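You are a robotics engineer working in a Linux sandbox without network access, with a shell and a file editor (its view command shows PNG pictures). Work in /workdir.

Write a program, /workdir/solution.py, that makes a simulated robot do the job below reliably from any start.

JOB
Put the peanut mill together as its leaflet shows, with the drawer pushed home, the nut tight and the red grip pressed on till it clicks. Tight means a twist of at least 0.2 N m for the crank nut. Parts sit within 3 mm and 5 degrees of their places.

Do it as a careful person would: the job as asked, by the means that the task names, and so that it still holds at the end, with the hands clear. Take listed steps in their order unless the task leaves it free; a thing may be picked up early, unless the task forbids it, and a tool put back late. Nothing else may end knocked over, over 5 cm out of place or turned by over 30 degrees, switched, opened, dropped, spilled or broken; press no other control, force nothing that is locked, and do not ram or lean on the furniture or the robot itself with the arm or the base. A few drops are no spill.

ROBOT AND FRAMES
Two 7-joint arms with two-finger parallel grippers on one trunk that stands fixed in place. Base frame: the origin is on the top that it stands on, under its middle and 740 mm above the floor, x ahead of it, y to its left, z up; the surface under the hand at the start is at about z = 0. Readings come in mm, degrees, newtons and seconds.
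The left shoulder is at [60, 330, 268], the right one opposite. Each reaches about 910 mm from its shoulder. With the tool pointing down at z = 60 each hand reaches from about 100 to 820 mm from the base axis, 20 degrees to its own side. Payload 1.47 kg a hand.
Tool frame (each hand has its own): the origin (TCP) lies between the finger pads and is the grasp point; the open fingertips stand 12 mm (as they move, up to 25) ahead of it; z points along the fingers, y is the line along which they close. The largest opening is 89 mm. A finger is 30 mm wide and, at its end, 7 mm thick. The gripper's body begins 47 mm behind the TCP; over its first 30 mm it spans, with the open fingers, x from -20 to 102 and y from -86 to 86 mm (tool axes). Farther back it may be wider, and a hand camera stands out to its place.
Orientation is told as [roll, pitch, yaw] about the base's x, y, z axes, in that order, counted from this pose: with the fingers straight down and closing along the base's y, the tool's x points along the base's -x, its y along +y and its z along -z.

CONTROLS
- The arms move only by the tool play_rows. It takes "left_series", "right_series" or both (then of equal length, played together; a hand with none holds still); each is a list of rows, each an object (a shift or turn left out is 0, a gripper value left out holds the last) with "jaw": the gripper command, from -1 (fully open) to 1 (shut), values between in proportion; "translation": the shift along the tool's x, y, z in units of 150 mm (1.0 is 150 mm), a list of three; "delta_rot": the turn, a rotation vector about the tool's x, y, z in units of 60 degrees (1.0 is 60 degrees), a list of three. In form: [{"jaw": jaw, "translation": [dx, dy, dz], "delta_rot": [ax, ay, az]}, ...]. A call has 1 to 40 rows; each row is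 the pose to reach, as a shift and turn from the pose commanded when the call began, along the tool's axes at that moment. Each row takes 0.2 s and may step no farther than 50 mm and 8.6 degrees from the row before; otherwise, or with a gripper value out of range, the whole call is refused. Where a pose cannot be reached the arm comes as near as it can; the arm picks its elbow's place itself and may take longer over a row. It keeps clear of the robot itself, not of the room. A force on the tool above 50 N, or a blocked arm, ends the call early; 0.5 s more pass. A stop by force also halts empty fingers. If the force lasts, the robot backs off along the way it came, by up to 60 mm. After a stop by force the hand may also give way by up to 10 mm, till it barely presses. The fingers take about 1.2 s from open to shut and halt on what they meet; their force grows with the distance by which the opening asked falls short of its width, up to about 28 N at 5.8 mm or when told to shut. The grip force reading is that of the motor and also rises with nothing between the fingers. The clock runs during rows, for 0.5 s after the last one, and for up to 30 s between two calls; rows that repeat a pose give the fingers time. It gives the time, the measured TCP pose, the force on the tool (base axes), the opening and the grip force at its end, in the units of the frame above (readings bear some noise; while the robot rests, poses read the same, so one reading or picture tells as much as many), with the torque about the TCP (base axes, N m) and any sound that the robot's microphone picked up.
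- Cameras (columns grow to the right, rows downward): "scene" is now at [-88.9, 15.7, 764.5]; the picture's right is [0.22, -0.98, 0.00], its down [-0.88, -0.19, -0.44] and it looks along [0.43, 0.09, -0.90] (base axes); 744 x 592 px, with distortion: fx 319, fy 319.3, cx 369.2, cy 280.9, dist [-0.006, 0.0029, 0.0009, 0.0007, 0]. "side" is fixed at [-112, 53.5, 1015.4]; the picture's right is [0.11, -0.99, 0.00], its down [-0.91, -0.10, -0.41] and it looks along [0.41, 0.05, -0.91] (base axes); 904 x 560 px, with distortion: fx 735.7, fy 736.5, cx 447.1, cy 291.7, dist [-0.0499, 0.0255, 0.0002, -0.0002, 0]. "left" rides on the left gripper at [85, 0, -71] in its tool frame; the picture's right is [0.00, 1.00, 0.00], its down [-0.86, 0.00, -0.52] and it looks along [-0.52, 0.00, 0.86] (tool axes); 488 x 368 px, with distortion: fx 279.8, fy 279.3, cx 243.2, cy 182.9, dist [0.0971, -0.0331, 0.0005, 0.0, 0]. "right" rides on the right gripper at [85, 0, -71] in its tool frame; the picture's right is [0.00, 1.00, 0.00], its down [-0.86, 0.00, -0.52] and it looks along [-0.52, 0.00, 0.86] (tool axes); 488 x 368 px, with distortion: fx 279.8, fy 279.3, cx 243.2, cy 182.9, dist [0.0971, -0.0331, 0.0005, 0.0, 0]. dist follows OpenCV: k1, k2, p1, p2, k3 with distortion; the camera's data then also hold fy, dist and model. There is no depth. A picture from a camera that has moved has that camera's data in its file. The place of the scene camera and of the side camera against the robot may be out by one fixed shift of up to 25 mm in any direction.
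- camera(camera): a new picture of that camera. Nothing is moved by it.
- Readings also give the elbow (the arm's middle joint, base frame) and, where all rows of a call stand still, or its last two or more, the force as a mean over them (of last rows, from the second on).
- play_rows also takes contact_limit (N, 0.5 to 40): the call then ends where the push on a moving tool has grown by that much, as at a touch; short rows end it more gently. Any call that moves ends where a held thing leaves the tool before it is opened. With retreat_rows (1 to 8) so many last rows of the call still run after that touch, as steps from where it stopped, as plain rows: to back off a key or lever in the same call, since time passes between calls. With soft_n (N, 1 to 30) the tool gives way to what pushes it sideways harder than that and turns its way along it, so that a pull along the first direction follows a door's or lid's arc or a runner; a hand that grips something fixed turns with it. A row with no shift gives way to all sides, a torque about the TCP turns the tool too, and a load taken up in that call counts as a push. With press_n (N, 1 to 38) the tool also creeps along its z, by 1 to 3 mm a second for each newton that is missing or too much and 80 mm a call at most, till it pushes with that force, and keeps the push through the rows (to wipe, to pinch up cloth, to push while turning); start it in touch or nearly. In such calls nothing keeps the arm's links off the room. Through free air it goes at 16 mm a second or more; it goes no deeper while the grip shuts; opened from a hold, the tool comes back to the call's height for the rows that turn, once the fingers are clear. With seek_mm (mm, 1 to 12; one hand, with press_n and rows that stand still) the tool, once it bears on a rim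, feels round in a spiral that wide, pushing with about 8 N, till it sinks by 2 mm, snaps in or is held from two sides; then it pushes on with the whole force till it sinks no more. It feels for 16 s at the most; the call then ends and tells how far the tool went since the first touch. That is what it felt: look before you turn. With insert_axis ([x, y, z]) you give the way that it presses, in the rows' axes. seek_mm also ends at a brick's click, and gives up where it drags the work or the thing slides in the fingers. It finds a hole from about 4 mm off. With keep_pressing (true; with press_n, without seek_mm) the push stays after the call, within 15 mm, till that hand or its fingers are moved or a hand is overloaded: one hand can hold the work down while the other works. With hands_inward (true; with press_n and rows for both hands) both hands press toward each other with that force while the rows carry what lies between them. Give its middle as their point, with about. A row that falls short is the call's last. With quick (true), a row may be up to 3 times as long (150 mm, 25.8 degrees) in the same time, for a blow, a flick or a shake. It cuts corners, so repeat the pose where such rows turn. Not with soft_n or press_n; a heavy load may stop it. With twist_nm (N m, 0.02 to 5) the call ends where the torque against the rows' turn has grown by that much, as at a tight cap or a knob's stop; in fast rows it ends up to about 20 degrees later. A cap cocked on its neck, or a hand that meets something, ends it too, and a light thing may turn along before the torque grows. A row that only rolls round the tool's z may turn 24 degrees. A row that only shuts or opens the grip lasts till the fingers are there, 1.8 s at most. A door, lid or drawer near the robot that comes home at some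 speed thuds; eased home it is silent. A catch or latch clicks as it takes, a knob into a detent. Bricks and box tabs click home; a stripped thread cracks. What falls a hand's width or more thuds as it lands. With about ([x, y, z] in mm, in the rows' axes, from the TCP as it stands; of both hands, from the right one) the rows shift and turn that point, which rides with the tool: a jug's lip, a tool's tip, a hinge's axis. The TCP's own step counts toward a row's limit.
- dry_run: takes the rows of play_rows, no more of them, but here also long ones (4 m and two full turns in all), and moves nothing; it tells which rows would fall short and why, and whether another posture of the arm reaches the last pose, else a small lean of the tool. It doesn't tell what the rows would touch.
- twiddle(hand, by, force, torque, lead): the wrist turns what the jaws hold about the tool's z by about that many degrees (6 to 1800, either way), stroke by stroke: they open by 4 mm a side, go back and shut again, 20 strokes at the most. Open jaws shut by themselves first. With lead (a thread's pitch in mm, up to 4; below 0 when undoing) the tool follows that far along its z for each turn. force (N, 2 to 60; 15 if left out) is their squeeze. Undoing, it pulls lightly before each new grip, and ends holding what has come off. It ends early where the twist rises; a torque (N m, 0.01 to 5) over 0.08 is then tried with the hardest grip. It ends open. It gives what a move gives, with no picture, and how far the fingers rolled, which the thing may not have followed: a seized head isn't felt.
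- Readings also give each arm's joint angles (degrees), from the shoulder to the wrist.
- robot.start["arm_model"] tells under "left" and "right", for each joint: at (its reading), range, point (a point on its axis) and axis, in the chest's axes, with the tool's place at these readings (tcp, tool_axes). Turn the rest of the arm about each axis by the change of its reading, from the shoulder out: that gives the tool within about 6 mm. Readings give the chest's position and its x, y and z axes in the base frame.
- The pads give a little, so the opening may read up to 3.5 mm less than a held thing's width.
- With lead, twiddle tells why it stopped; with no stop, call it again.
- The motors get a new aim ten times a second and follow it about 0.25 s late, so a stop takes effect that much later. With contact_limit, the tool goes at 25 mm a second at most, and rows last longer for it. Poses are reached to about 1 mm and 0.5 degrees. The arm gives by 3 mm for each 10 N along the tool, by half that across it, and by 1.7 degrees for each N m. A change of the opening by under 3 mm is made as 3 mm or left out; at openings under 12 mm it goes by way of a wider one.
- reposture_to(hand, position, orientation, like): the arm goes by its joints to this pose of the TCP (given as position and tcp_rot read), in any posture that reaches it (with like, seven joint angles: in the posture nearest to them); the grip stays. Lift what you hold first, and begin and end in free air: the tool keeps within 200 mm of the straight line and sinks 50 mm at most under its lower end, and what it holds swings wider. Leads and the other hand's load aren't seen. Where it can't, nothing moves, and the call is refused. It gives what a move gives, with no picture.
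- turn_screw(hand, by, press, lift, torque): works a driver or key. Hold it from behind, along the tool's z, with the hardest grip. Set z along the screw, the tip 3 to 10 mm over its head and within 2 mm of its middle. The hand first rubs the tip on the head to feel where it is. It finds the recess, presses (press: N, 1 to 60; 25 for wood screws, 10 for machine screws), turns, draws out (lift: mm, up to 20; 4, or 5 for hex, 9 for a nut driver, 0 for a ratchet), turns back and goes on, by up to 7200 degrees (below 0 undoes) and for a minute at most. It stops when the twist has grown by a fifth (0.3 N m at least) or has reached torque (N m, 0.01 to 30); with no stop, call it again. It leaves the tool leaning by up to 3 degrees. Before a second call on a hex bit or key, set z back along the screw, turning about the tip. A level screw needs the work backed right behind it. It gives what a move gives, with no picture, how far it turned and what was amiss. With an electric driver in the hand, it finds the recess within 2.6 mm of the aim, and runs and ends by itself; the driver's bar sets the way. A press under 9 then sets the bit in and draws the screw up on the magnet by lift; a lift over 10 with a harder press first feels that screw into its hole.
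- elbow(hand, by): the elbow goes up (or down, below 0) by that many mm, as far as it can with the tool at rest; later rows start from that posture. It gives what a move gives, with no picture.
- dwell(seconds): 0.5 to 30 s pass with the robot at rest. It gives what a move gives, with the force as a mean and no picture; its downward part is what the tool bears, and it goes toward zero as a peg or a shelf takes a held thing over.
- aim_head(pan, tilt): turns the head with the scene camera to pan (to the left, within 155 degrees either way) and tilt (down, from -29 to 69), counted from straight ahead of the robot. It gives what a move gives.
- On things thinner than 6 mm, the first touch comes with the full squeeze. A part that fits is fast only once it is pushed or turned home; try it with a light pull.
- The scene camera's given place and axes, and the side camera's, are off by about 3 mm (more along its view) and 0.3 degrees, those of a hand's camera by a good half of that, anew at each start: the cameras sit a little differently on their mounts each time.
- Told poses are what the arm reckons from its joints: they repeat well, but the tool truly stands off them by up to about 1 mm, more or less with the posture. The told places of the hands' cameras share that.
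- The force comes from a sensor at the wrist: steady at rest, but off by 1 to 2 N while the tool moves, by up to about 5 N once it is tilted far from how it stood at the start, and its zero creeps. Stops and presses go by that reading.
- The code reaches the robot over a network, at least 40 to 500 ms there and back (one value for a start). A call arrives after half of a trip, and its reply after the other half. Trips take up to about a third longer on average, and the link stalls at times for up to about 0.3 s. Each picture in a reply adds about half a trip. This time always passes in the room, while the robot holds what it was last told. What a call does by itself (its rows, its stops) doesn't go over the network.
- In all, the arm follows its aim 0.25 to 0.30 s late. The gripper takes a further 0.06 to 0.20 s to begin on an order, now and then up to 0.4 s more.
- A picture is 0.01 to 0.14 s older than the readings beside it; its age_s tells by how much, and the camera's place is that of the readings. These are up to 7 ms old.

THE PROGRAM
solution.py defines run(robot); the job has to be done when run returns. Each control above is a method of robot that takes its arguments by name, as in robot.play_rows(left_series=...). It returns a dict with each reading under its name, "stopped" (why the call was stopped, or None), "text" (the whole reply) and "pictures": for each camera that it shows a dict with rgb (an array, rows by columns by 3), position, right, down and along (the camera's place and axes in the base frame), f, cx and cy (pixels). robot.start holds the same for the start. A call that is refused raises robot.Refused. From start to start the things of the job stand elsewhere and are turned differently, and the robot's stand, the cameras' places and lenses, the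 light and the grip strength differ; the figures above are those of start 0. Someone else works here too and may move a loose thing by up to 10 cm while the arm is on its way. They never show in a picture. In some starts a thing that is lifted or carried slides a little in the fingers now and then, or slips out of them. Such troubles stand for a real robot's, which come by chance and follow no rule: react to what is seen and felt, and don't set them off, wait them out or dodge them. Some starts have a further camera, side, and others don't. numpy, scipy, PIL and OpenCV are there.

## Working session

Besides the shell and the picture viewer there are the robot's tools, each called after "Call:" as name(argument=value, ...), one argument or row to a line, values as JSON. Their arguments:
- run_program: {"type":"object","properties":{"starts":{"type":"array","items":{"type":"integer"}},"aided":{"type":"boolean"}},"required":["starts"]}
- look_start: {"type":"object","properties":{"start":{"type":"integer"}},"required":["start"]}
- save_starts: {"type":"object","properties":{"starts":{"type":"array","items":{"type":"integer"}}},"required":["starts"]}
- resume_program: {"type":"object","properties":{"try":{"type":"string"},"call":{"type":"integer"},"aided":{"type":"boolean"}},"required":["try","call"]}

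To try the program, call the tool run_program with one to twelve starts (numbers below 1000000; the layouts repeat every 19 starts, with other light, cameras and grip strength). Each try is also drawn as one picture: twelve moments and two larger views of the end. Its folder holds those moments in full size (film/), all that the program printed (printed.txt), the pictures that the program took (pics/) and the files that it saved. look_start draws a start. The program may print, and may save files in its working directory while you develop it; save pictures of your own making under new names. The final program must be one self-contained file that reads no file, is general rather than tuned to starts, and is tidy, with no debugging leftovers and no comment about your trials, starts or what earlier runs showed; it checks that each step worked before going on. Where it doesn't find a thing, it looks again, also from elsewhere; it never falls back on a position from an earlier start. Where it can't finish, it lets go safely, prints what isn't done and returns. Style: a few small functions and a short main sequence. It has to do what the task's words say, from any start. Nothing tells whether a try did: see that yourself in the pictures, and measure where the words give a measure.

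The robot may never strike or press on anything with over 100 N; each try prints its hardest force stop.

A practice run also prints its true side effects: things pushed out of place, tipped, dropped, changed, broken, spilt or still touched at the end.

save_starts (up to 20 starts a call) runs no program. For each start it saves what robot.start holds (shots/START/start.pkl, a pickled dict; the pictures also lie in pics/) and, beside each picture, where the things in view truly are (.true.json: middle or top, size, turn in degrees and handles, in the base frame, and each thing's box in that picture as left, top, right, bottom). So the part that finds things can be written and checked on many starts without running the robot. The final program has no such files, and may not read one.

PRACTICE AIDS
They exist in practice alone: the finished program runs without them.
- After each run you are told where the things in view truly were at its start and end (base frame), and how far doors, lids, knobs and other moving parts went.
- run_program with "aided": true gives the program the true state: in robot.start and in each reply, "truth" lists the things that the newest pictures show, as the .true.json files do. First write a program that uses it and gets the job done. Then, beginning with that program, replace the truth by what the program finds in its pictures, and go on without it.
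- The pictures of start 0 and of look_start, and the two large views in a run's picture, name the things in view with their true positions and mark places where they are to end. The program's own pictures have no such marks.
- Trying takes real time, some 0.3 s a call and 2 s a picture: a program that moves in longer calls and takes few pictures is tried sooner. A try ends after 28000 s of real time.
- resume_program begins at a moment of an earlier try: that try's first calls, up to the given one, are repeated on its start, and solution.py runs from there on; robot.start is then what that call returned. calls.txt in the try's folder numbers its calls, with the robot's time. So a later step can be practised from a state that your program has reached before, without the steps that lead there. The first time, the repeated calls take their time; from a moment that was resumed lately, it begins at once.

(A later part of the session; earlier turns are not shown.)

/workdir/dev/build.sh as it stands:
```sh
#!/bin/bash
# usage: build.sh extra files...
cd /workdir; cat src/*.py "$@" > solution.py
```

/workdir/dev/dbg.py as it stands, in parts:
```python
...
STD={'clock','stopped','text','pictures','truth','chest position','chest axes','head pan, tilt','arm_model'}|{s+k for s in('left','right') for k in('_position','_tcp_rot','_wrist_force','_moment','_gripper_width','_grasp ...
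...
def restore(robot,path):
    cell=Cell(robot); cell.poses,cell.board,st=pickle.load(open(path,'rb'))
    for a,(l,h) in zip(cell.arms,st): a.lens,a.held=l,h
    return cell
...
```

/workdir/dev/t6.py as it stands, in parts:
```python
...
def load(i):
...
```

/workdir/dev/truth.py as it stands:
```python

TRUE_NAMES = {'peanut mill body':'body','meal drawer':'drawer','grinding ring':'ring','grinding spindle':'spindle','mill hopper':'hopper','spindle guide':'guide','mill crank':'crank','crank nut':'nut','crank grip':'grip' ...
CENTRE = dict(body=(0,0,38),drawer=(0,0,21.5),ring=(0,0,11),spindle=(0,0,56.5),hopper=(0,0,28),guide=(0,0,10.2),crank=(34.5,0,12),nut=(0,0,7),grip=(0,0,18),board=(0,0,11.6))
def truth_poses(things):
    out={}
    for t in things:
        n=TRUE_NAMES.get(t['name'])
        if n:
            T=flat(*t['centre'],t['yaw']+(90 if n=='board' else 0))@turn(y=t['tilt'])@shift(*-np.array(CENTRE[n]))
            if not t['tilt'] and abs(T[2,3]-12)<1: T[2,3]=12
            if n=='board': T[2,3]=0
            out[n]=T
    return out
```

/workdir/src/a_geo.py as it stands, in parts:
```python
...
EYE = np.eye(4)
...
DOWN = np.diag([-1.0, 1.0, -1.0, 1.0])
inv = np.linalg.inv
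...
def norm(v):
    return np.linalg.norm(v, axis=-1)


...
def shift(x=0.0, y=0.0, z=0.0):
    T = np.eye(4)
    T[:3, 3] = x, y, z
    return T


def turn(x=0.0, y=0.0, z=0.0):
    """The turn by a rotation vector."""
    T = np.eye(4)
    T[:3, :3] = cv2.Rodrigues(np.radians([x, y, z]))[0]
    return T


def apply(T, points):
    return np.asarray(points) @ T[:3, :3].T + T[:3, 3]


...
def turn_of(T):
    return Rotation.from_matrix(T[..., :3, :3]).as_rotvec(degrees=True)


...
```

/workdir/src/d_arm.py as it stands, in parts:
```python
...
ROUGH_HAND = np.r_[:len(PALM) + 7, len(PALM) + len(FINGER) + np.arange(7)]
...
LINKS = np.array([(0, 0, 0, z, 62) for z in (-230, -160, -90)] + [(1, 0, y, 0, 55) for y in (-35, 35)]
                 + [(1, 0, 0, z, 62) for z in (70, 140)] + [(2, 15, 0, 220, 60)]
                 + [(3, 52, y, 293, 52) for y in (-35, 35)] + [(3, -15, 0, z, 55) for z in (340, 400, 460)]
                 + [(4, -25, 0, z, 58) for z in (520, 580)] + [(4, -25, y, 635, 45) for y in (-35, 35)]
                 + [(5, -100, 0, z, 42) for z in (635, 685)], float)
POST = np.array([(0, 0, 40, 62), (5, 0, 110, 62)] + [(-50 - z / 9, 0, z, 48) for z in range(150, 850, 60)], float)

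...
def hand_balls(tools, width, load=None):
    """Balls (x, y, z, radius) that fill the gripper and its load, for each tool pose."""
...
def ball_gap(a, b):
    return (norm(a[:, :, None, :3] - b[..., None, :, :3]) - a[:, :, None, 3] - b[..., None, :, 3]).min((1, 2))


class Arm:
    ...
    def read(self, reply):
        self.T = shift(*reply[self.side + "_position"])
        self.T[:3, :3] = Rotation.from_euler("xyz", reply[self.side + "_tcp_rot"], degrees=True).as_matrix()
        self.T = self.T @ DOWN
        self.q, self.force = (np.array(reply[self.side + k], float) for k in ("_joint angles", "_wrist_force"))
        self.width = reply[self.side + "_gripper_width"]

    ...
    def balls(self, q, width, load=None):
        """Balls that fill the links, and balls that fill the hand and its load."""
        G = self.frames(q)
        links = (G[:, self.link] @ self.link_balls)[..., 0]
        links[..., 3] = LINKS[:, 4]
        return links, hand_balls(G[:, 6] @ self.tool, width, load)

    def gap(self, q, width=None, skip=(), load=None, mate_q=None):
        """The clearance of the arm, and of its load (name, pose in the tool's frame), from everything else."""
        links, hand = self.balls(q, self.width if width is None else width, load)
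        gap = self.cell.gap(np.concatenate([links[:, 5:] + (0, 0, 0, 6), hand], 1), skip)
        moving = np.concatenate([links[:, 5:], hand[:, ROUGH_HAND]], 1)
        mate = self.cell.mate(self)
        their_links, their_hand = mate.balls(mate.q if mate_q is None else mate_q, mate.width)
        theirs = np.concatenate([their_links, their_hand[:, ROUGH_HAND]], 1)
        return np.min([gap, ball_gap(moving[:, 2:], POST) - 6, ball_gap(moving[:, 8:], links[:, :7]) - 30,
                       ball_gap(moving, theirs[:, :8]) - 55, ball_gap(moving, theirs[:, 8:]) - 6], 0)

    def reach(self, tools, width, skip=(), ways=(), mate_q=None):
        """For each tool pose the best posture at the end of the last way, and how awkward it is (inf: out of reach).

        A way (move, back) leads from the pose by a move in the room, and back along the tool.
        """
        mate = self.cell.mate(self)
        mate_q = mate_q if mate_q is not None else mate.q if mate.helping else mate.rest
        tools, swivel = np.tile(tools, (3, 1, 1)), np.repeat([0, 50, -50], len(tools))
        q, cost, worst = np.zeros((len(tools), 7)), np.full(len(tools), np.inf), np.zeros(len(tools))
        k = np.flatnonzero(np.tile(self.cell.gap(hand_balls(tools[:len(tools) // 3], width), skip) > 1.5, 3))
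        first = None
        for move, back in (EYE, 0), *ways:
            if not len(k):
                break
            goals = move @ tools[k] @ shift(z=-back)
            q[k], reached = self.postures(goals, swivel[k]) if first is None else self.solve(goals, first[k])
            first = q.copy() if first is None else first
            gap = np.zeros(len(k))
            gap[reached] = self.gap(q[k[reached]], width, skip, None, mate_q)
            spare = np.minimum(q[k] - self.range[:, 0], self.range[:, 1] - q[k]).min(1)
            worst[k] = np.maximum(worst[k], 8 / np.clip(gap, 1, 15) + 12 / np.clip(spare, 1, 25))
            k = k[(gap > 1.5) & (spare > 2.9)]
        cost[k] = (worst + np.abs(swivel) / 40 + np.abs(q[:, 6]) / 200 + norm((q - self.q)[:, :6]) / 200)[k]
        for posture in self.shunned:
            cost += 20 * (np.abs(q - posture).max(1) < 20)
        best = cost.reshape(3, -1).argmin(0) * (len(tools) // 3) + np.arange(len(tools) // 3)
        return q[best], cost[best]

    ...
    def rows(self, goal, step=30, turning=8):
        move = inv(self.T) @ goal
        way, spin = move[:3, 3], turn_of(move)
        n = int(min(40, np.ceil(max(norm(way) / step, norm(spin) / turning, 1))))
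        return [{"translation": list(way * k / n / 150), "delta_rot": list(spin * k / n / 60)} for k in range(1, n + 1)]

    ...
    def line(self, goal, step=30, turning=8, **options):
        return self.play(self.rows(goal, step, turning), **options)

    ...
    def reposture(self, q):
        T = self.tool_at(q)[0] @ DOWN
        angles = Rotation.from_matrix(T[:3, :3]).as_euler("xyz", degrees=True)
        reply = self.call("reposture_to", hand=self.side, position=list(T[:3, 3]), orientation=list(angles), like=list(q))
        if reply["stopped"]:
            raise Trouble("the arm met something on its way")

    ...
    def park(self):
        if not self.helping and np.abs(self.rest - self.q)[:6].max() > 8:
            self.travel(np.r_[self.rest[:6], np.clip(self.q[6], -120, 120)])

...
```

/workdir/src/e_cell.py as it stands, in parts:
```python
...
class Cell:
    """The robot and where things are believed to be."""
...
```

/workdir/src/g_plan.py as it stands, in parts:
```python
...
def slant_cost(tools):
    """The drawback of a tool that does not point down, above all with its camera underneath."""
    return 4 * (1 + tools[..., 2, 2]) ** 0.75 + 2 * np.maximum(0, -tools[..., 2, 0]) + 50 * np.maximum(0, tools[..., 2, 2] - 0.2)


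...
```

View /workdir/start0/pics/000_side.png

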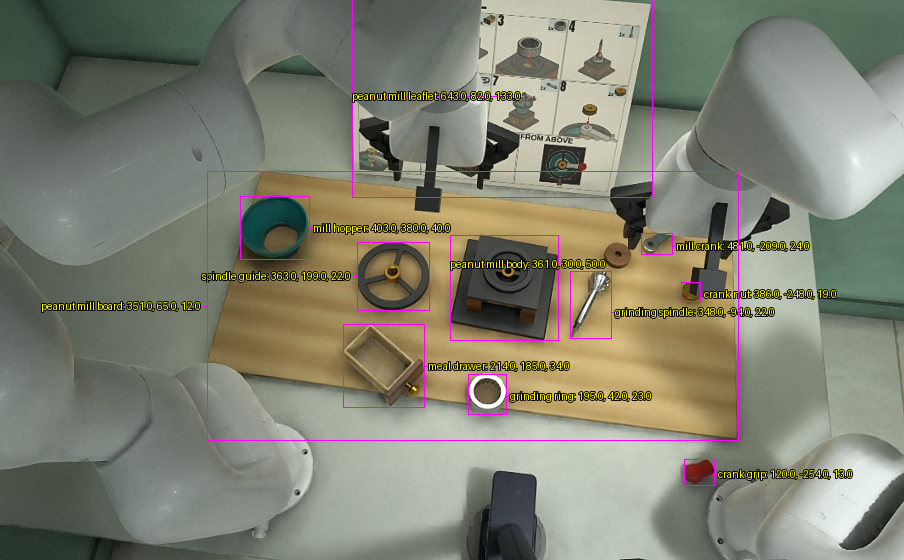

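```bash
cd /workdir; cat v/a.txt | cut -c1-400 | tail -15; cat dev/base.py; ls shots; ls shots/0/pics; python -c "
import json
d=json.load(open('shots/0/pics/000_side.true.json'))
print(d.keys())
for t in d['things']: print(t)
"
```

```text
31 board 2| bod 43/0 e1 hop 46/16 e2 gui 48/0 e2 dra 37/29 e2 rin 33/12 e1 t17/18 cra 44/13 e3 spi 42/15 e1 sta 35/25 e0 gri 31/14 e1 t82/80 nut 45/27 e1 95
32 board 1| bod 42/0 e1 hop 45/17 e1 gui 48/0 e1 dra 47/29 e1 rin 42/15 e1 cra 39/4 e1 spi 30/8 e0 sta 39/27 e0 gri 30/11 e1 t82/82 nut 45/29 e1 115
37 board 0| bod 49/0 e0 hop 45/13 e1 gui 52/0 e1 dra 43/25 e0 rin 49/16 e1 cra 45/3 e2 spi 40/15 e1 sta 39/26 e0 gri 31/16 e1 t82/83 nut 52/17 e1 98
0 board 1| bod 48/0 e1 hop 48/16 e1 gui 56/0 e1 dra 41/31 e1 rin 42/13 e1 cra 35/13 e2 spi 23/12 e1 t97/97 sta 34/19 e0 gri 13/10 e268 t164/83!! nut 14/11 e360 t180/0!! 99
2 board 1| bod 53/0 e1 hop 48/12 e1 gui 55/0 e1 dra 49/28 e1 rin 27/15 e7 t0/25!! cra 45/3 e2 spi 38/11 e1 sta 36/24 e0 gri 35/2 e1 t82/82 nut 57/12 e1 80
3 board 1| bod 46/0 e1 hop 56/14 e1 gui 53/0 e1 dra 41/23 e1 rin 49/12 e2 cra 44/2 e2 spi 37/14 e0 sta 32/23 e0 gri 46/7 e1 nut 48/24 e1 67
4 board 1| bod 52/0 e1 hop 42/11 e1 gui 50/0 e1 dra 10/9 e405 t0/18!! rin 54/14 e1 cra 48/3 e2 spi 39/6 e1 sta 35/19 e0 gri 34/10 e1 t82/83 nut 55/12 e1 125
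5 board 1| bod 47/0 e1 hop 38/18 e3 gui 47/0 e3 dra 41/27 e2 rin 51/15 e0 cra 45/0 e1 spi 37/10 e2 sta 35/33 e0 gri 34/8 e1 t82/82 nut 45/12 e1 58
8 board 0| bod 48/0 e1 hop 50/15 e1 gui 51/0 e1 dra 47/24 e1 rin 23/11 e4 t8/16 cra 46/12 e2 spi 33/9 e1 t97/97 sta 36/17 e0 gri 23/22 e13 t158/83!! nut 51/18 e1 80
12 board 1| bod 45/0 e1 hop 47/12 e1 gui 48/0 e1 dra 38/26 e1 rin 43/15 e1 t20/18 cra 48/2 e3 spi 41/17 e1 sta 37/27 e0 gri 34/4 e0 t82/80 nut 51/30 e2 t6/0 66
13 board 1| bod 52/0 e2 hop 45/17 e0 gui 54/0 e1 dra 45/28 e1 rin 42/13 e1 cra 45/3 e1 spi 37/9 e1 sta 40/25 e0 gri 31/13 e1 t82/82 nut 51/28 e1 70
14 board 1| bod 47/0 e1 hop 47/13 e1 gui 50/0 e2 dra 46/21 e1 rin 49/13 e1 cra 42/0 e1 spi 45/12 e1 sta 40/32 e0 gri 33/20 e1 t82/82 nut 50/14 e1 t7/0 69
15 board 0| bod 48/0 e1 hop 55/14 e0 gui 59/0 e1 dra 46/28 e1 rin 49/13 e1 cra 40/7 e2 spi 35/14 e0 sta 33/23 e0 gri 51/10 e0 nut 58/19 e0 75
16 board 1| bod 45/0 e0 hop 55/22 e2 gui 55/0 e2 dra 40/14 e2 rin 23/15 e5 t25/26!! cra 43/2 e1 spi 33/4 e0 sta 36/22 e0 gri 34/9 e1 t82/83 nut 54/27 e1 87
17 board 2| bod 53/0 e1 hop 54/12 e1 gui 59/0 e1 dra 44/25 e1 rin 27/21 e16 t0/17!! cra 45/5 e2 spi 35/6 e1 sta 35/26 e0 gri 35/10 e1 t82/82 nut 52/13 e1 97
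import sys,pickle,glob,time
exec(''.join(open(f).read() for f in sorted(glob.glob('/workdir/src/*.py'))))
exec(open('/workdir/dev/truth.py').read())
np.set_printoptions(precision=2,suppress=True,linewidth=170)
RUNS=(0,2,3,4,5,8,12,13,14,15,16,17)
def overlay(v,sh,T,size=380,color=(0,255,0)):
    P,D=sh.edges(apply(inv(T),v.T[:3,3])); uv=v.project(apply(T,P)); c=(uv.min(0)+uv.max(0))/2
    half=max((uv.max(0)-uv.min(0)).max()/2+6,20); S=size/(2*half)
    M=np.array([[S,0,-(c[0]-half)*S],[0,S,-(c[1]-half)*S]])
    im=cv2.warpAffine(v.rgb[:,:,::-1],M,(size,size),flags=cv2.INTER_CUBIC); im=(255*(im/255.)**0.7).astype(np.uint8)
    for p in uv@M[:,:2].T+M[:,2]: cv2.circle(im,(int(round(p[0]*8)),int(round(p[1]*8))),7,color,-1,cv2.LINE_AA,3)
    return im
def sheet(ims,cols,name='/workdir/v/m.png'):
    ims=list(ims)
    while len(ims)%cols: ims.append(ims[0]*0)
    cv2.imwrite(name,np.vstack([np.hstack(ims[k:k+cols]) for k in range(0,len(ims),cols)]))
0
1
10
11
12
13
14
15
16
17
18
2
3
4
5
6
7
8
9
000_left.json
000_left.png
000_left.true.json
000_right.json
000_right.png
000_right.true.json
000_scene.json
000_scene.png
000_scene.true.json
000_side.json
000_side.png
000_side.true.json
dict_keys(['time_s', 'things'])
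{'name': 'peanut mill body', 'centre': [361.0, 30.0, 50.0], 'size': [140.0, 140.0, 76.0], 'yaw': -95.0, 'tilt': 0, 'foot_top_z': [12.0, 88.0], 'box': [450, 235, 558, 340]}
{'name': 'meal drawer', 'centre': [214.0, 185.0, 34.0], 'size': [70.0, 116.0, 43.0], 'yaw': -35.0, 'tilt': 0, 'foot_top_z': [12.0, 55.0], 'box': [343, 324, 424, 407]}
{'name': 'grinding ring', 'centre': [195.0, 42.0, 23.0], 'size': [52.0, 52.0, 22.0], 'yaw': -170.0, 'tilt': 0, 'foot_top_z': [12.0, 34.0], 'box': [468, 374, 506, 414]}
{'name': 'grinding spindle', 'centre': [348.0, -94.0, 22.0], 'size': [32.0, 32.0, 113.0], 'yaw': 63.0, 'tilt': 97, 'foot_top_z': [-7.0, 51.0], 'box': [570, 271, 611, 338]}
{'name': 'mill hopper', 'centre': [403.0, 380.0, 40.0], 'size': [100.0, 100.0, 56.0], 'yaw': 69.0, 'tilt': 0, 'foot_top_z': [12.0, 68.0], 'box': [240, 196, 309, 259]}
{'name': 'spindle guide', 'centre': [363.0, 199.0, 22.0], 'size': [109.0, 109.0, 20.0], 'yaw': 23.0, 'tilt': 0, 'foot_top_z': [12.0, 33.0], 'box': [357, 242, 429, 310]}
{'name': 'mill crank', 'centre': [481.0, -209.0, 24.0], 'size': [90.0, 21.0, 24.0], 'yaw': -44.0, 'tilt': 0, 'foot_top_z': [12.0, 36.0], 'box': [641, 233, 672, 254]}
{'name': 'crank nut', 'centre': [386.0, -248.0, 19.0], 'size': [28.0, 28.0, 14.0], 'yaw': -175.0, 'tilt': 0, 'foot_top_z': [12.0, 26.0], 'box': [681, 282, 700, 301]}
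{'name': 'crank grip', 'centre': [120.0, -254.0, 13.0], 'size': [28.0, 28.0, 36.0], 'yaw': 63.0, 'tilt': 83, 'foot_top_z': [-6.0, 32.0], 'box': [684, 459, 714, 485]}
{'name': 'peanut mill board', 'centre': [351.0, 65.0, 12.0], 'size': [760.0, 340.0, 23.0], 'yaw': -91.0, 'tilt': 0, 'foot_top_z': [0.0, 23.0], 'box': [207, 171, 738, 440]}
{'name': 'peanut mill leaflet', 'centre': [643.0, 82.0, 133.0], 'size': [420.0, 193.0, 265.0], 'yaw': -90.0, 'tilt': 0, 'foot_top_z': [0.0, 265.0], 'box': [352, -6, 652, 197]}
```

```bash
cd /workdir; python - <<'E'
import re
p='src/d_arm.py'; s=open(p).read()
s=s.replace('''POST = np.array(''','''# How far the controller wants a hand to keep from the first links of its own arm, and from those of the other arm.
OWN_MARGIN, MATE_MARGIN = (np.outer(m, EYE[3]) for m in ([6] * 3 + [30] * 4, [8] * 3 + [55] * 5 + [6] * (len(LINKS) - 8)))
POST = np.array(''')
s=s.replace('''    def gap(self, q, width=None, skip=(), load=None, mate_q=None):''','''    def gap(self, q, width=None, skip=(), load=None, mate_q=None, shy=1.0):''')
s=s.replace('''        theirs = np.concatenate([their_links, their_hand[:, ROUGH_HAND]], 1)
        return np.min([gap, ball_gap(moving[:, 2:], POST) - 6, ball_gap(moving[:, 8:], links[:, :7]) - 30,
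                       ball_gap(moving, theirs[:, :8]) - 55, ball_gap(moving, theirs[:, 8:]) - 6], 0)''','''        return np.min([gap, ball_gap(moving[:, 2:], POST) - 6, ball_gap(moving[:, 8:], links[:, :7] + shy * OWN_MARGIN),
                       ball_gap(moving, their_links + shy * MATE_MARGIN), ball_gap(moving, their_hand[:, ROUGH_HAND]) - 6], 0)''')
s=s.replace('''        for move, back in (EYE, 0), *ways:
''','''        for n, (move, back) in enumerate([(EYE, 0), *ways]):
''')
s=s.replace('''gap[reached] = self.gap(q[k[reached]], width, skip, None, mate_q)''','''gap[reached] = self.gap(q[k[reached]], width, skip, None, mate_q, 1 if n == len(ways) else 0.4)''')
s=s.replace('''        angles = Rotation.from_matrix(T[:3, :3]).as_euler("xyz", degrees=True)
''','''        angles = cv2.RQDecomp3x3(T[:3, :3])[0]
''')
open(p,'w').write(s)
p='src/g_plan.py'; s=open(p).read()
s=s.replace('4 * (1 + tools[..., 2, 2]) ** 0.75','4 * np.abs(1 + tools[..., 2, 2]) ** 0.75')
open(p,'w').write(s)
E
python - <<'E'
import cv2,numpy as np
from scipy.spatial.transform import Rotation as R
import warnings
w=0
for k in range(2000):
    e=np.random.uniform(-180,180,3); e[1]=np.random.choice([e[1]/2,90,-90,89.999,89.9])
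    M=R.from_euler('xyz',e,degrees=True).as_matrix()
    a=cv2.RQDecomp3x3(M)[0]
    w=max(w,np.abs(R.from_euler('xyz',a,degrees=True).as_matrix()-M).max())
print(w)
E
cd dev; export OMP_NUM_THREADS=1; (python mock.py 0 7 8 > /tmp/m1.txt 2>&1 &); python mock.py 9 15 10; sleep 15; cat /tmp/m1.txt
```

```text
8.994471834000706e-13
9 dra:l0/0 rin:l0/0 spi:r0/0 hop:l0/0 gui:l0/0 team300r cra:r0/0 team-60r nut:l0/0 team-60r gri:r38/120 >(328,-150) gri:l7/75 20
15 dra:r0/0 rin:l0/0 spi:r0/0 hop:r0/0 gui:l0/0 team290r cra:r0/0 team-70r nut:l0/0 team-70r gri:l15/15 FAIL the left hand can't reach the top of the mill in ['fit_grip', 'go_above'] 19
10 rin:r0/0 >(350,-150) dra:r0/0 rin:l0/0 spi:l0/0 hop:l0/0 gui:l0/0 team300r cra:l0/0 team-60r nut:l0/0 team-60r gri:l7/75 22
0 rin:l0/0 >(228,-83) dra:r0/0 rin:l0/0 spi:l7/90 hop:l0/0 gui:l0/0 team300r cra:r0/0 team-60r nut:l0/0 team-60r FAIL no hand can take the grip in ['fit_grip', 'prepare_top', 'fetch', 'restage'] 20
7 dra:r0/0 rin:l0/0 spi:r0/0 hop:l0/0 gui:l0/0 team300r cra:r0/0 team-60r nut:l0/0 team-60r gri:l8/90 20
8 dra:r0/0 rin:r18/0 spi:r7/90 hop:l15/15 gui:l0/0 team290r cra:r0/0 team-70r nut:l0/0 team-70r gri:l22/60 FAIL the left hand can't reach the top of the mill in ['fit_grip', 'go_above'] 19
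```

```bash
cd /workdir; dev/build.sh dev/truth.py dev/dbg.py dev/x2.py; python -c "import ast;ast.parse(open('solution.py').read())"
```

```text
(no output)
```

Call:
resume_program(
  try="014_start9",
  call=186,
  aided=true,
)

```text
start 9: the program crashed; ended at 491 s after 27 calls; force stops 0; side effects: none; picture: runs/025_start9/film.png
truly, at the start (base frame, mm): peanut mill body middle [360.0, 0.0, 50.0], turned -90.0 degrees; meal drawer middle [283.0, 163.0, 34.0], turned 144.0 degrees; grinding ring middle [259.0, -125.0, 23.0], turned 10.0 degrees; grinding spindle middle [367.0, -344.0, 69.0], turned 72.0 degrees; mill hopper middle [459.0, 330.0, 40.0], turned -153.0 degrees; spindle guide middle [455.0, 155.0, 22.0], turned -90.0 degrees; mill crank middle [430.0, -329.0, 24.0], turned 67.0 degrees; crank nut middle [351.0, -116.0, 19.0], turned 87.0 degrees; crank grip middle [164.0, -352.0, 13.0], turned 73.0 degrees; roast peanut dish middle [452.0, -309.0, 649.0], turned -90.0 degrees; new year tray board middle [560.0, -153.0, 626.0], turned -90.0 degrees; peanut mill board middle [370.0, 0.0, 12.0], turned -90.0 degrees; peanut mill leaflet middle [642.0, 0.0, 133.0], turned -90.0 degrees
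truly, at the end (base frame, mm): peanut mill body middle [360.0, 0.0, 50.0], turned -90.0 degrees; meal drawer middle [340.0, 0.0, 46.0], turned -90.0 degrees; grinding ring middle [360.0, 1.0, 89.0], turned 29.0 degrees; grinding spindle middle [359.0, 1.0, 126.0], turned 79.0 degrees; mill hopper middle [359.0, 1.0, 116.0], turned 150.0 degrees; spindle guide middle [359.0, 2.0, 147.0], turned -120.0 degrees; mill crank middle [359.0, 35.0, 170.0], turned 89.0 degrees; crank nut middle [359.0, 3.0, 179.0], turned 59.0 degrees; crank grip middle [164.0, -352.0, 13.0], turned 73.0 degrees; peanut mill board middle [370.0, 0.0, 12.0], turned -90.0 degrees
1.0 1.0
 TRUE spindle(1 -1 57.5 t2 y169) guide(-2 -1 124.8 t0 y-30) crank(-0 -2 147.2 t2 y179) grip(369 -201 -1.2 t83 y163)
take grip right tilt 38 in part 120 [ 176.45 -365.64   10.76] tilt 82.0 yaw 130.6
Traceback (most recent call last):
  File "solution.py", line 1498, in run
    worker,helper=prepare_top(cell,'grip'); let_go(cell,worker); truth(cell,N); overlay(cell.look(helper),[],'placed')
                  ~~~~~~~~~~~^^^^^^^^^^^^^
  File "solution.py", line 1331, in prepare_top
    fetch(cell, name, *seats(cell, name), [worker], holding)
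    ~~~~~^^^^^^^^^^^^^^^^^^^^^^^^^^^^^^^^^^^^^^^^^^^^^^^^^^^
  File "solution.py", line 1045, in fetch
    restage(cell, name)
    ~~~~~~~^^^^^^^^^^^^
  File "solution.py", line 1031, in restage
    take(cell, name, *plan)
    ~~~~^^^^^^^^^^^^^^^^^^^
  File "solution.py", line 1491, in take
    print('take',name,arm.side,'tilt',round(tilt_of(cell.poses[name]@g@DOWN)),'in part',round(tilt_of(g@DOWN)),pose(cell.poses[name])); t0(cell,name,arm,g,w,q); print(' held',arm.width,(arm.held[1]-inv(g))[:3,3])
                                                                                                                                        ~~^^^^^^^^^^^^^^^^^^^^^
  File "solution.py", line 947, in take
    raise Trouble("the fingers met something beside the %s" % name)
<run_path>.Trouble: the fingers met something beside the grip
```

```bash
cd /workdir; tail -8 runs/025_start9/calls.txt | cut -c1-700; ls runs/025_start9 runs/025_start9/pics | head -40
```

```text
206 480.1 s reposture_to
207 480.3 s camera
208 482.9 s play_rows
209 486.4 s reposture_to
210 486.6 s camera
211 488.1 s play_rows
212 489.9 s play_rows
213 491.0 s play_rows
runs/025_start9:
calls.txt
film
film.png
pics
printed.txt
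solution.py

runs/025_start9/pics:
233_scene.json
233_scene.png
234_left.json
234_left.png
235_right.json
235_right.png
238_right.json
238_right.png
240_right.json
240_right.png
242_right.json
242_right.png
245_right.json
245_right.png
248_right.json
248_right.png
250_right.json
250_right.png
254_right.json
254_right.png
```

View /workdir/runs/025_start9/film.png

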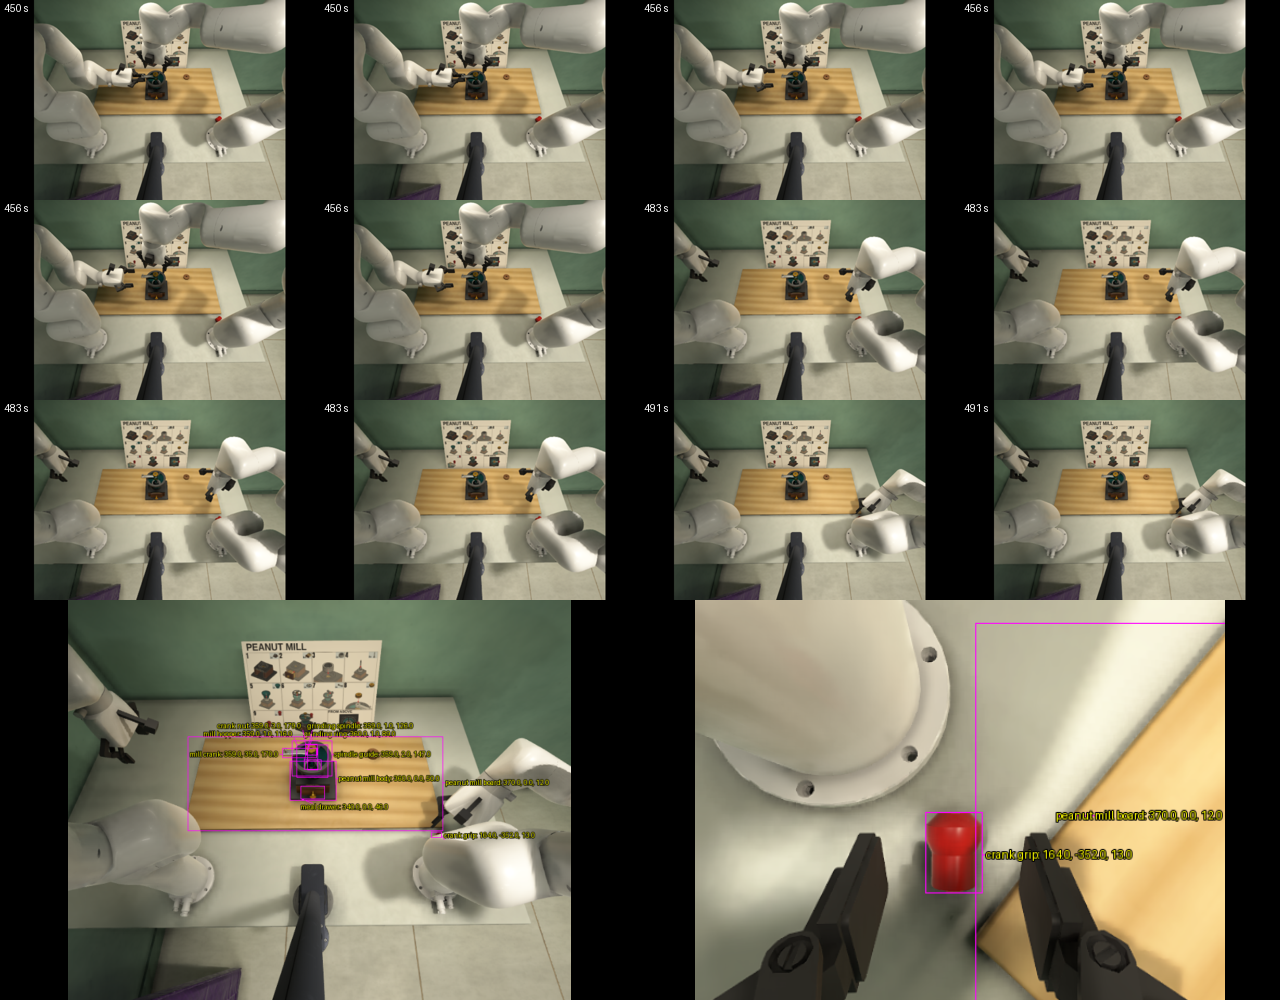

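```bash
cd /workdir; cat >> dev/dbg.py <<'E'
_line=Arm.line
def dline(self,goal,step=30,turning=8,**o):
    r=_line(self,goal,step,turning,**o); e=norm((goal-self.T)[:3,3])
    if VERB>1 or (e>3 and not r['stopped']) or (r['stopped'] and 'contact' not in r['stopped'] and 'touch' not in r['stopped']): print('LINE',self.side,'t=%.1f miss %.1f'%(r['clock'],e),self.force.round(1),r['stopped'],{k:v for k,v in r.items() if k not in STD and v and 'mean force' not in k})
    return r
Arm.line=dline
E
cat > dev/x3.py <<'E'
def run(robot):
    global VERB
    cell=restore(robot,'/workdir/runs/014_start9/state_nut.pkl'); L,R=cell.arms; VERB=2
    print(R.q,R.T[:3,3],R.gap(R.q,shy=0),R.gap(R.q))
    goal=R.T@shift(z=48)
    print(robot.dry_run(right_series=R.rows(goal,4))['text'][:900])
    r=R.line(R.T@shift(z=23),5,contact_limit=5); print(r['text'][:900]); print(R.q,R.T[:3,3],R.gap(R.q,shy=0),R.gap(R.q))
E
dev/build.sh dev/truth.py dev/dbg.py dev/x3.py
```

```text
(no output)
```

Call:
resume_program(
  try="025_start9",
  call=212,
  aided=true,
)

```text
start 9: the program ran to its end; ended at 491 s after 2 calls; force stops 0; side effects: none; picture: runs/026_start9/film.png
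truly, at the start (base frame, mm): peanut mill body middle [360.0, 0.0, 50.0], turned -90.0 degrees; meal drawer middle [283.0, 163.0, 34.0], turned 144.0 degrees; grinding ring middle [259.0, -125.0, 23.0], turned 10.0 degrees; grinding spindle middle [367.0, -344.0, 69.0], turned 72.0 degrees; mill hopper middle [459.0, 330.0, 40.0], turned -153.0 degrees; spindle guide middle [455.0, 155.0, 22.0], turned -90.0 degrees; mill crank middle [430.0, -329.0, 24.0], turned 67.0 degrees; crank nut middle [351.0, -116.0, 19.0], turned 87.0 degrees; crank grip middle [164.0, -352.0, 13.0], turned 73.0 degrees; roast peanut dish middle [452.0, -309.0, 649.0], turned -90.0 degrees; new year tray board middle [560.0, -153.0, 626.0], turned -90.0 degrees; peanut mill board middle [370.0, 0.0, 12.0], turned -90.0 degrees; peanut mill leaflet middle [642.0, 0.0, 133.0], turned -90.0 degrees
truly, at the end (base frame, mm): peanut mill body middle [360.0, 0.0, 50.0], turned -90.0 degrees; meal drawer middle [340.0, 0.0, 46.0], turned -90.0 degrees; grinding ring middle [360.0, 1.0, 89.0], turned 29.0 degrees; grinding spindle middle [359.0, 1.0, 126.0], turned 79.0 degrees; mill hopper middle [359.0, 1.0, 116.0], turned 150.0 degrees; spindle guide middle [359.0, 2.0, 147.0], turned -120.0 degrees; mill crank middle [359.0, 35.0, 170.0], turned 89.0 degrees; crank nut middle [359.0, 3.0, 179.0], turned 59.0 degrees; crank grip middle [164.0, -352.0, 13.0], turned 73.0 degrees; peanut mill board middle [370.0, 0.0, 12.0], turned -90.0 degrees
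[  13.4  -25.5  -53.7  167.2   -9.5   66.3 -154.3] [ 175.7 -365.9   61.8] [20.33] [14.57]
right hand would fall short: row 2, 3, 4, 5, 6, 7, 8, 9, 10, 11, 12 (row 2: the arm would meet the robot's body; short by 6.0 mm and 0.0 degrees; no clear posture reaches the last pose from here)
LINE right t=491.1 miss 21.0 [ 0.9 -1.5 -2.1] None {'right hand out of reach, approached as far as the arm can': "row 2 (row 2: the arm would meet the robot's body; short by 7.0 mm and 0.0 degrees)", "right joints allow a turn about the tool's z of": [0.0, -70.0]}
clock: 491.1
left_position: [377.9, 477.8, 182.1]
left_tcp_rot: [-0.1, -0.2, 84.8]
left_wrist_force: [-0.4, -0.9, -0.4]
left_moment: [0.14, -0.06, -0.01]
left_gripper_width: 88.9
left_grasp_force: 0.2
left_joint angles: [-26.3, -20.1, 1.3, 145.0, 0.4, 54.9, -120.5]
left_elbow: [15.0, 306.0, 561.1]
right_position: [176.1, -364.8, 59.7]
right_tcp_rot: [0.1, 38.0, -49.4]
right_wrist_force: [0.9, -1.5, -2.1]
right_moment: [0.32, 0.24, -0.03]
right_gripper_width: 53.8
right_grasp_force: 0.2
right_joint angles: [13.8, -25.0, -53.9, 167.4, -9.3, 65.7, -154.5]
right_elbow: [-23.1, -394.2, 546.9]
right hand out of reach, approached as far as the arm can: row 2 (row 2: the arm would meet the robot's body; short by 7.0 mm and 0.0 degrees)
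right joints allow a turn about the tool's z of: [0.0, -70.0]
chest position: [-0.1, -0.1, 268.1]
chest axes: [[1.0, 0.0, 0.0], [0.0, 1.0, 0.0], [0.0, 0.0, 1.0]]

[  13.8  -25.   -53.9  167.4   -9.3   65.7 -154.5] [ 176.1 -364.8   59.7] [18.43] [14.14]
```

```bash
cd /workdir; cat > dev/x3.py <<'E'
def run(robot):
    cell=restore(robot,'/workdir/runs/014_start9/state_nut.pkl'); L,R=cell.arms
    R.line(R.T@shift(z=-50)); R.park(); L.park()
    rng=np.random.default_rng(0); out=[]; t0=time.time()
    for arm in (R,L):
      n=0
      while n<260:
        a=rng.uniform(-30,100); r=rng.uniform(85,170); tilt=rng.uniform(0,70); az=a+rng.uniform(-70,70); spin=rng.choice([0,180,90,-90])+rng.uniform(-20,20)
        p=R.point[0]*(1,1,0)+(r*np.cos(np.radians(a)),r*np.sin(np.radians(a)),rng.uniform(20,40))
        T=shift(*p)@turn(z=az)@turn(y=tilt)@turn(z=spin)@DOWN
        hand=hand_balls(T[None],50)[:,ROUGH_HAND]; g=ball_gap(hand,R.balls(R.q,50)[0][:,:3])[0]
        if not -5<g<75: continue
        m=inv(arm.T)@T; n+=1
        try: txt=robot.dry_run(**{arm.side+'_series':[{'translation':list(m[:3,3]/150),'delta_rot':list(turn_of(m)/60)}]})['text']
        except robot.Refused as e: txt='REF '+str(e)
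        out.append((arm.side,T,g,txt))
    pickle.dump((out,L.q,R.q),open('dry.pkl','wb')); print(time.time()-t0)
    import re,collections
    for k,v in collections.Counter(re.sub(r'-?[0-9.]+','#',o[3]) for o in out).most_common(12): print(v,k[:330])
E
dev/build.sh dev/truth.py dev/dbg.py dev/x3.py
```

```text
(no output)
```

Call:
resume_program(
  try="025_start9",
  call=212,
  aided=true,
)

```text
start 9: the program ran to its end; ended at 566 s after 522 calls; force stops 0; side effects: none; picture: runs/027_start9/film.png
truly, at the start (base frame, mm): peanut mill body middle [360.0, 0.0, 50.0], turned -90.0 degrees; meal drawer middle [283.0, 163.0, 34.0], turned 144.0 degrees; grinding ring middle [259.0, -125.0, 23.0], turned 10.0 degrees; grinding spindle middle [367.0, -344.0, 69.0], turned 72.0 degrees; mill hopper middle [459.0, 330.0, 40.0], turned -153.0 degrees; spindle guide middle [455.0, 155.0, 22.0], turned -90.0 degrees; mill crank middle [430.0, -329.0, 24.0], turned 67.0 degrees; crank nut middle [351.0, -116.0, 19.0], turned 87.0 degrees; crank grip middle [164.0, -352.0, 13.0], turned 73.0 degrees; roast peanut dish middle [452.0, -309.0, 649.0], turned -90.0 degrees; new year tray board middle [560.0, -153.0, 626.0], turned -90.0 degrees; peanut mill board middle [370.0, 0.0, 12.0], turned -90.0 degrees; peanut mill leaflet middle [642.0, 0.0, 133.0], turned -90.0 degrees
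truly, at the end (base frame, mm): peanut mill body middle [360.0, 0.0, 50.0], turned -90.0 degrees; meal drawer middle [340.0, 0.0, 46.0], turned -90.0 degrees; grinding ring middle [360.0, 1.0, 89.0], turned 29.0 degrees; grinding spindle middle [359.0, 1.0, 126.0], turned 79.0 degrees; mill hopper middle [359.0, 1.0, 116.0], turned 150.0 degrees; spindle guide middle [359.0, 2.0, 147.0], turned -120.0 degrees; mill crank middle [359.0, 35.0, 170.0], turned 89.0 degrees; crank nut middle [359.0, 3.0, 179.0], turned 59.0 degrees; crank grip middle [164.0, -352.0, 13.0], turned 73.0 degrees
179.38797187805176
164 every row is in reach
64 right hand would fall short: row # (row #: the arm would meet the robot's body; short by # mm and # degrees; another posture of the arm reaches the last pose)
38 right hand would fall short: row # (row #: the arm would meet the robot's body; short by # mm and # degrees; no clear posture reaches the last pose from here)
35 left hand would fall short: row # (row #: the arm would meet the robot's body; short by # mm and # degrees; no clear posture reaches the last pose from here)
33 right hand would fall short: row # (row #: joint #, # at its end (# is at the shoulder); short by # mm and # degrees; another posture of the arm reaches the last pose)
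33 left hand would fall short: row # (row #: the arm would meet the robot's body; short by # mm and # degrees; no clear posture reaches the last pose from here; it does with the tool turned by [#, #, #] degrees about the base axes)
32 left hand would fall short: row # (row #: the arm is stretched; short by # mm and # degrees; no clear posture reaches the last pose from here)
29 right hand would fall short: row # (row #: the arm would meet the robot's body; short by # mm and # degrees; no clear posture reaches the last pose from here; it does with the tool turned by [#, #, #] degrees about the base axes)
16 left hand would fall short: row # (row #: the arm would meet the other arm; short by # mm and # degrees; no clear posture reaches the last pose from here; it does with the tool turned by [#, #, #] degrees about the base axes)
14 left hand would fall short: row # (row #: the arm would meet the other arm; short by # mm and # degrees; no clear posture reaches the last pose from here)
9 right hand would fall short: row # (row #: joint #, # at its end (# is at the shoulder); short by # mm and # degrees; no clear posture reaches the last pose from here)
9 right hand would fall short: row # (row #: joint #, # at its end (# is at the shoulder); short by # mm and # degrees; no clear posture reaches the last pose from here; it does with the tool turned by [#, #, #] degrees about the base axes)
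```

```bash
cd /workdir/dev; cat > t12.py <<'E'
from base import *
class Rb: pass
rb=Rb(); rb.start=pickle.load(open('/workdir/shots/9/start.pkl','rb')); c=Cell(rb); L,R=c.arms
out,L.q,R.q=pickle.load(open('/workdir/runs/027_start9/dry.pkl','rb'))
print(R.range)
for arm in (R,L):
    o=[x for x in out if x[0]==arm.side]; T=np.array([x[1] for x in o]); ok=np.array(['no clear' not in x[3] for x in o]); g=np.array([x[2] for x in o]); direct=np.array(['every row' in x[3] for x in o])
    why=np.array([x[3].split('(row 1: ')[-1][:32] for x in o])
    print(arm.side,'gap bins: ok/all')
    for lo in range(-5,75,8): m=(g>=lo)&(g<lo+8); print(' ',lo,direct[m].sum(),ok[m].sum(),m.sum(),end=';')
    print()
    import collections; print(collections.Counter(why[~ok]))
    # logistic fit over per-hand-ball distances to the column axis
    base=R.point[0]
    best=[]
    for back in (0,20,40,60,80,100,120,150,180,220):
        p=apply(EYE,(T@np.array([0,0,-back,1]))[:,:3]); d=np.hypot(*(p-base)[:,:2].T)
        th=max(range(60,260,2),key=lambda t:((d>t)==ok).mean()); print('  back',back,th,round(((d>th)==ok).mean(),2),'min ok',d[ok].min().round(),end=';')
    print()
E
python t12.py
```

```text
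[[-175.  175.]
 [-116.  118.]
 [-175.  175.]
 [  -3.  181.]
 [-175.  175.]
 [ -95.  178.]
 [-175.  175.]]
right gap bins: ok/all
  -5 0 0 21;  3 2 7 34;  11 2 11 33;  19 4 21 32;  27 8 30 33;  35 15 22 23;  43 10 16 16;  51 11 30 30;  59 11 17 20;  67 8 17 18;
Counter({np.str_("the arm would meet the robot's b"): 67, np.str_('joint 2, 4 at its end (1 is at t'): 15, np.str_('joint 4 at its end (1 is at the '): 4, np.str_('joint 2, 7 at its end (1 is at t'): 2, np.str_('joint 4, 7 at its end (1 is at t'): 1})
  back 0 114 0.87 min ok 85.0;  back 20 122 0.86 min ok 100.0;  back 40 132 0.83 min ok 113.0;  back 60 144 0.8 min ok 121.0;  back 80 142 0.75 min ok 127.0;  back 100 144 0.73 min ok 131.0;  back 120 160 0.71 min ok 131.0;  back 150 140 0.7 min ok 132.0;  back 180 144 0.68 min ok 132.0;  back 220 162 0.68 min ok 133.0;
left gap bins: ok/all
  -5 0 0 32;  3 0 0 26;  11 8 10 46;  19 9 11 30;  27 13 17 28;  35 15 17 20;  43 17 20 28;  51 19 21 26;  59 3 3 9;  67 9 9 15;
Counter({np.str_("the arm would meet the robot's b"): 68, np.str_('the arm would meet the other arm'): 30, np.str_('the arm is stretched; short by 1'): 18, np.str_('the arm is stretched; short by 2'): 8, np.str_('joint 1 at its end (1 is at the '): 5, np.str_('joint 2, 4 at its end (1 is at t'): 5, np.str_('the arm is stretched; short by 3'): 3, np.str_('the arm is stretched; short by 7'): 3, np.str_('the arm is stretched; short by 9'): 2, np.str_('the arm is stretched; short by 8'): 2, np.str_('the arm is stretched; short by 4'): 2, np.str_('joint 3 at its end (1 is at the '): 1, np.str_('joint 5 at its end (1 is at the '): 1, np.str_('joint 4 at its end (1 is at the '): 1, np.str_('joint 1, 2 at its end (1 is at t'): 1, np.str_('the arm is stretched; short by 5'): 1, np.str_('the arm is stretched; short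 by 6'): 1})
  back 0 130 0.73 min ok 88.0;  back 20 134 0.74 min ok 102.0;  back 40 150 0.75 min ok 116.0;  back 60 156 0.73 min ok 125.0;  back 80 170 0.7 min ok 130.0;  back 100 190 0.67 min ok 135.0;  back 120 196 0.65 min ok 141.0;  back 150 230 0.63 min ok 149.0;  back 180 254 0.62 min ok 155.0;  back 220 238 0.57 min ok 161.0;
```

```bash
cd /workdir/dev; cat > t12.py <<'E'
from base import *
from scipy.optimize import differential_evolution as de
class Rb: pass
rb=Rb(); rb.start=pickle.load(open('/workdir/shots/9/start.pkl','rb')); c=Cell(rb); L,R=c.arms
out,L.q,R.q=pickle.load(open('/workdir/runs/027_start9/dry.pkl','rb'))
print(R.q,L.q)
for arm in (R,L):
    o=[x for x in out if x[0]==arm.side and ('no clear' not in x[3] or 'would meet' in x[3])]; T=np.array([x[1] for x in o]); ok=np.array(['no clear' not in x[3] for x in o])
    base=R.point[0]
    # hand = capsule along z (-150..za) radius r1, plus side balls, plus camera; body = vertical capsule up to ztop
    def dist(P,ztop):
        p=(T[:,None]@np.c_[P,np.ones(len(P))][None,...,None])[...,:3,0]-base*(1,1,0)
        return np.hypot(np.hypot(p[...,0],p[...,1]),np.maximum(0,p[...,2]-ztop))
    def gap(x):
        ztop,r0,r1,r2,r3,rc,ys,zs,rs=x
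        return np.min([dist(np.array([(0,0,0),(0,0,-50),(0,0,-100),(0,0,-160),(85,0,-75),(0,ys,zs),(0,-ys,zs)]),ztop)-np.array([r0,r1,r2,r3,rc,rs,rs])],0).min(1)
    def loss(x):
        g=gap(x); return (1/(1+np.exp(np.where(ok,1,-1)*g/2))).sum()
    r=de(loss,[(100,330),(50,160),(50,200),(50,200),(50,200),(0,200),(0,90),(-100,15),(0,170)],seed=1,maxiter=120,popsize=12,tol=1e-3)
    g=gap(r.x); print(arm.side,r.x,'wrong',((g>0)!=ok).sum(),'of',len(ok),np.sort(g[(g>0)!=ok]))
E
python t12.py
```

```text
[ -42.7  -19.8   -2.3  144.9   -0.7   55.1 -119.5] [ -26.3  -20.1    1.3  145.     0.4   54.9 -120.5]
right [122.99 112.68  92.35 121.29  96.    59.36  86.86 -69.53  72.96] wrong 21 of 238 [-27.33 -19.28 -17.58  -7.37  -5.74  -5.11  -0.82   0.71   1.24   1.58   4.55   5.05   5.89   8.24  18.52  18.8   30.57  33.22  35.36  35.98  55.69]
left [169.15  60.65  50.93  85.83 164.24  88.29  47.32 -10.61 100.25] wrong 21 of 206 [-11.46 -10.81  -9.97  -7.23  -6.22  -5.49  -4.97  -3.99  -2.3   -0.27   0.34   0.79   0.83   1.43   1.49   2.89   6.1    6.27  12.74  20.52  22.45]
```

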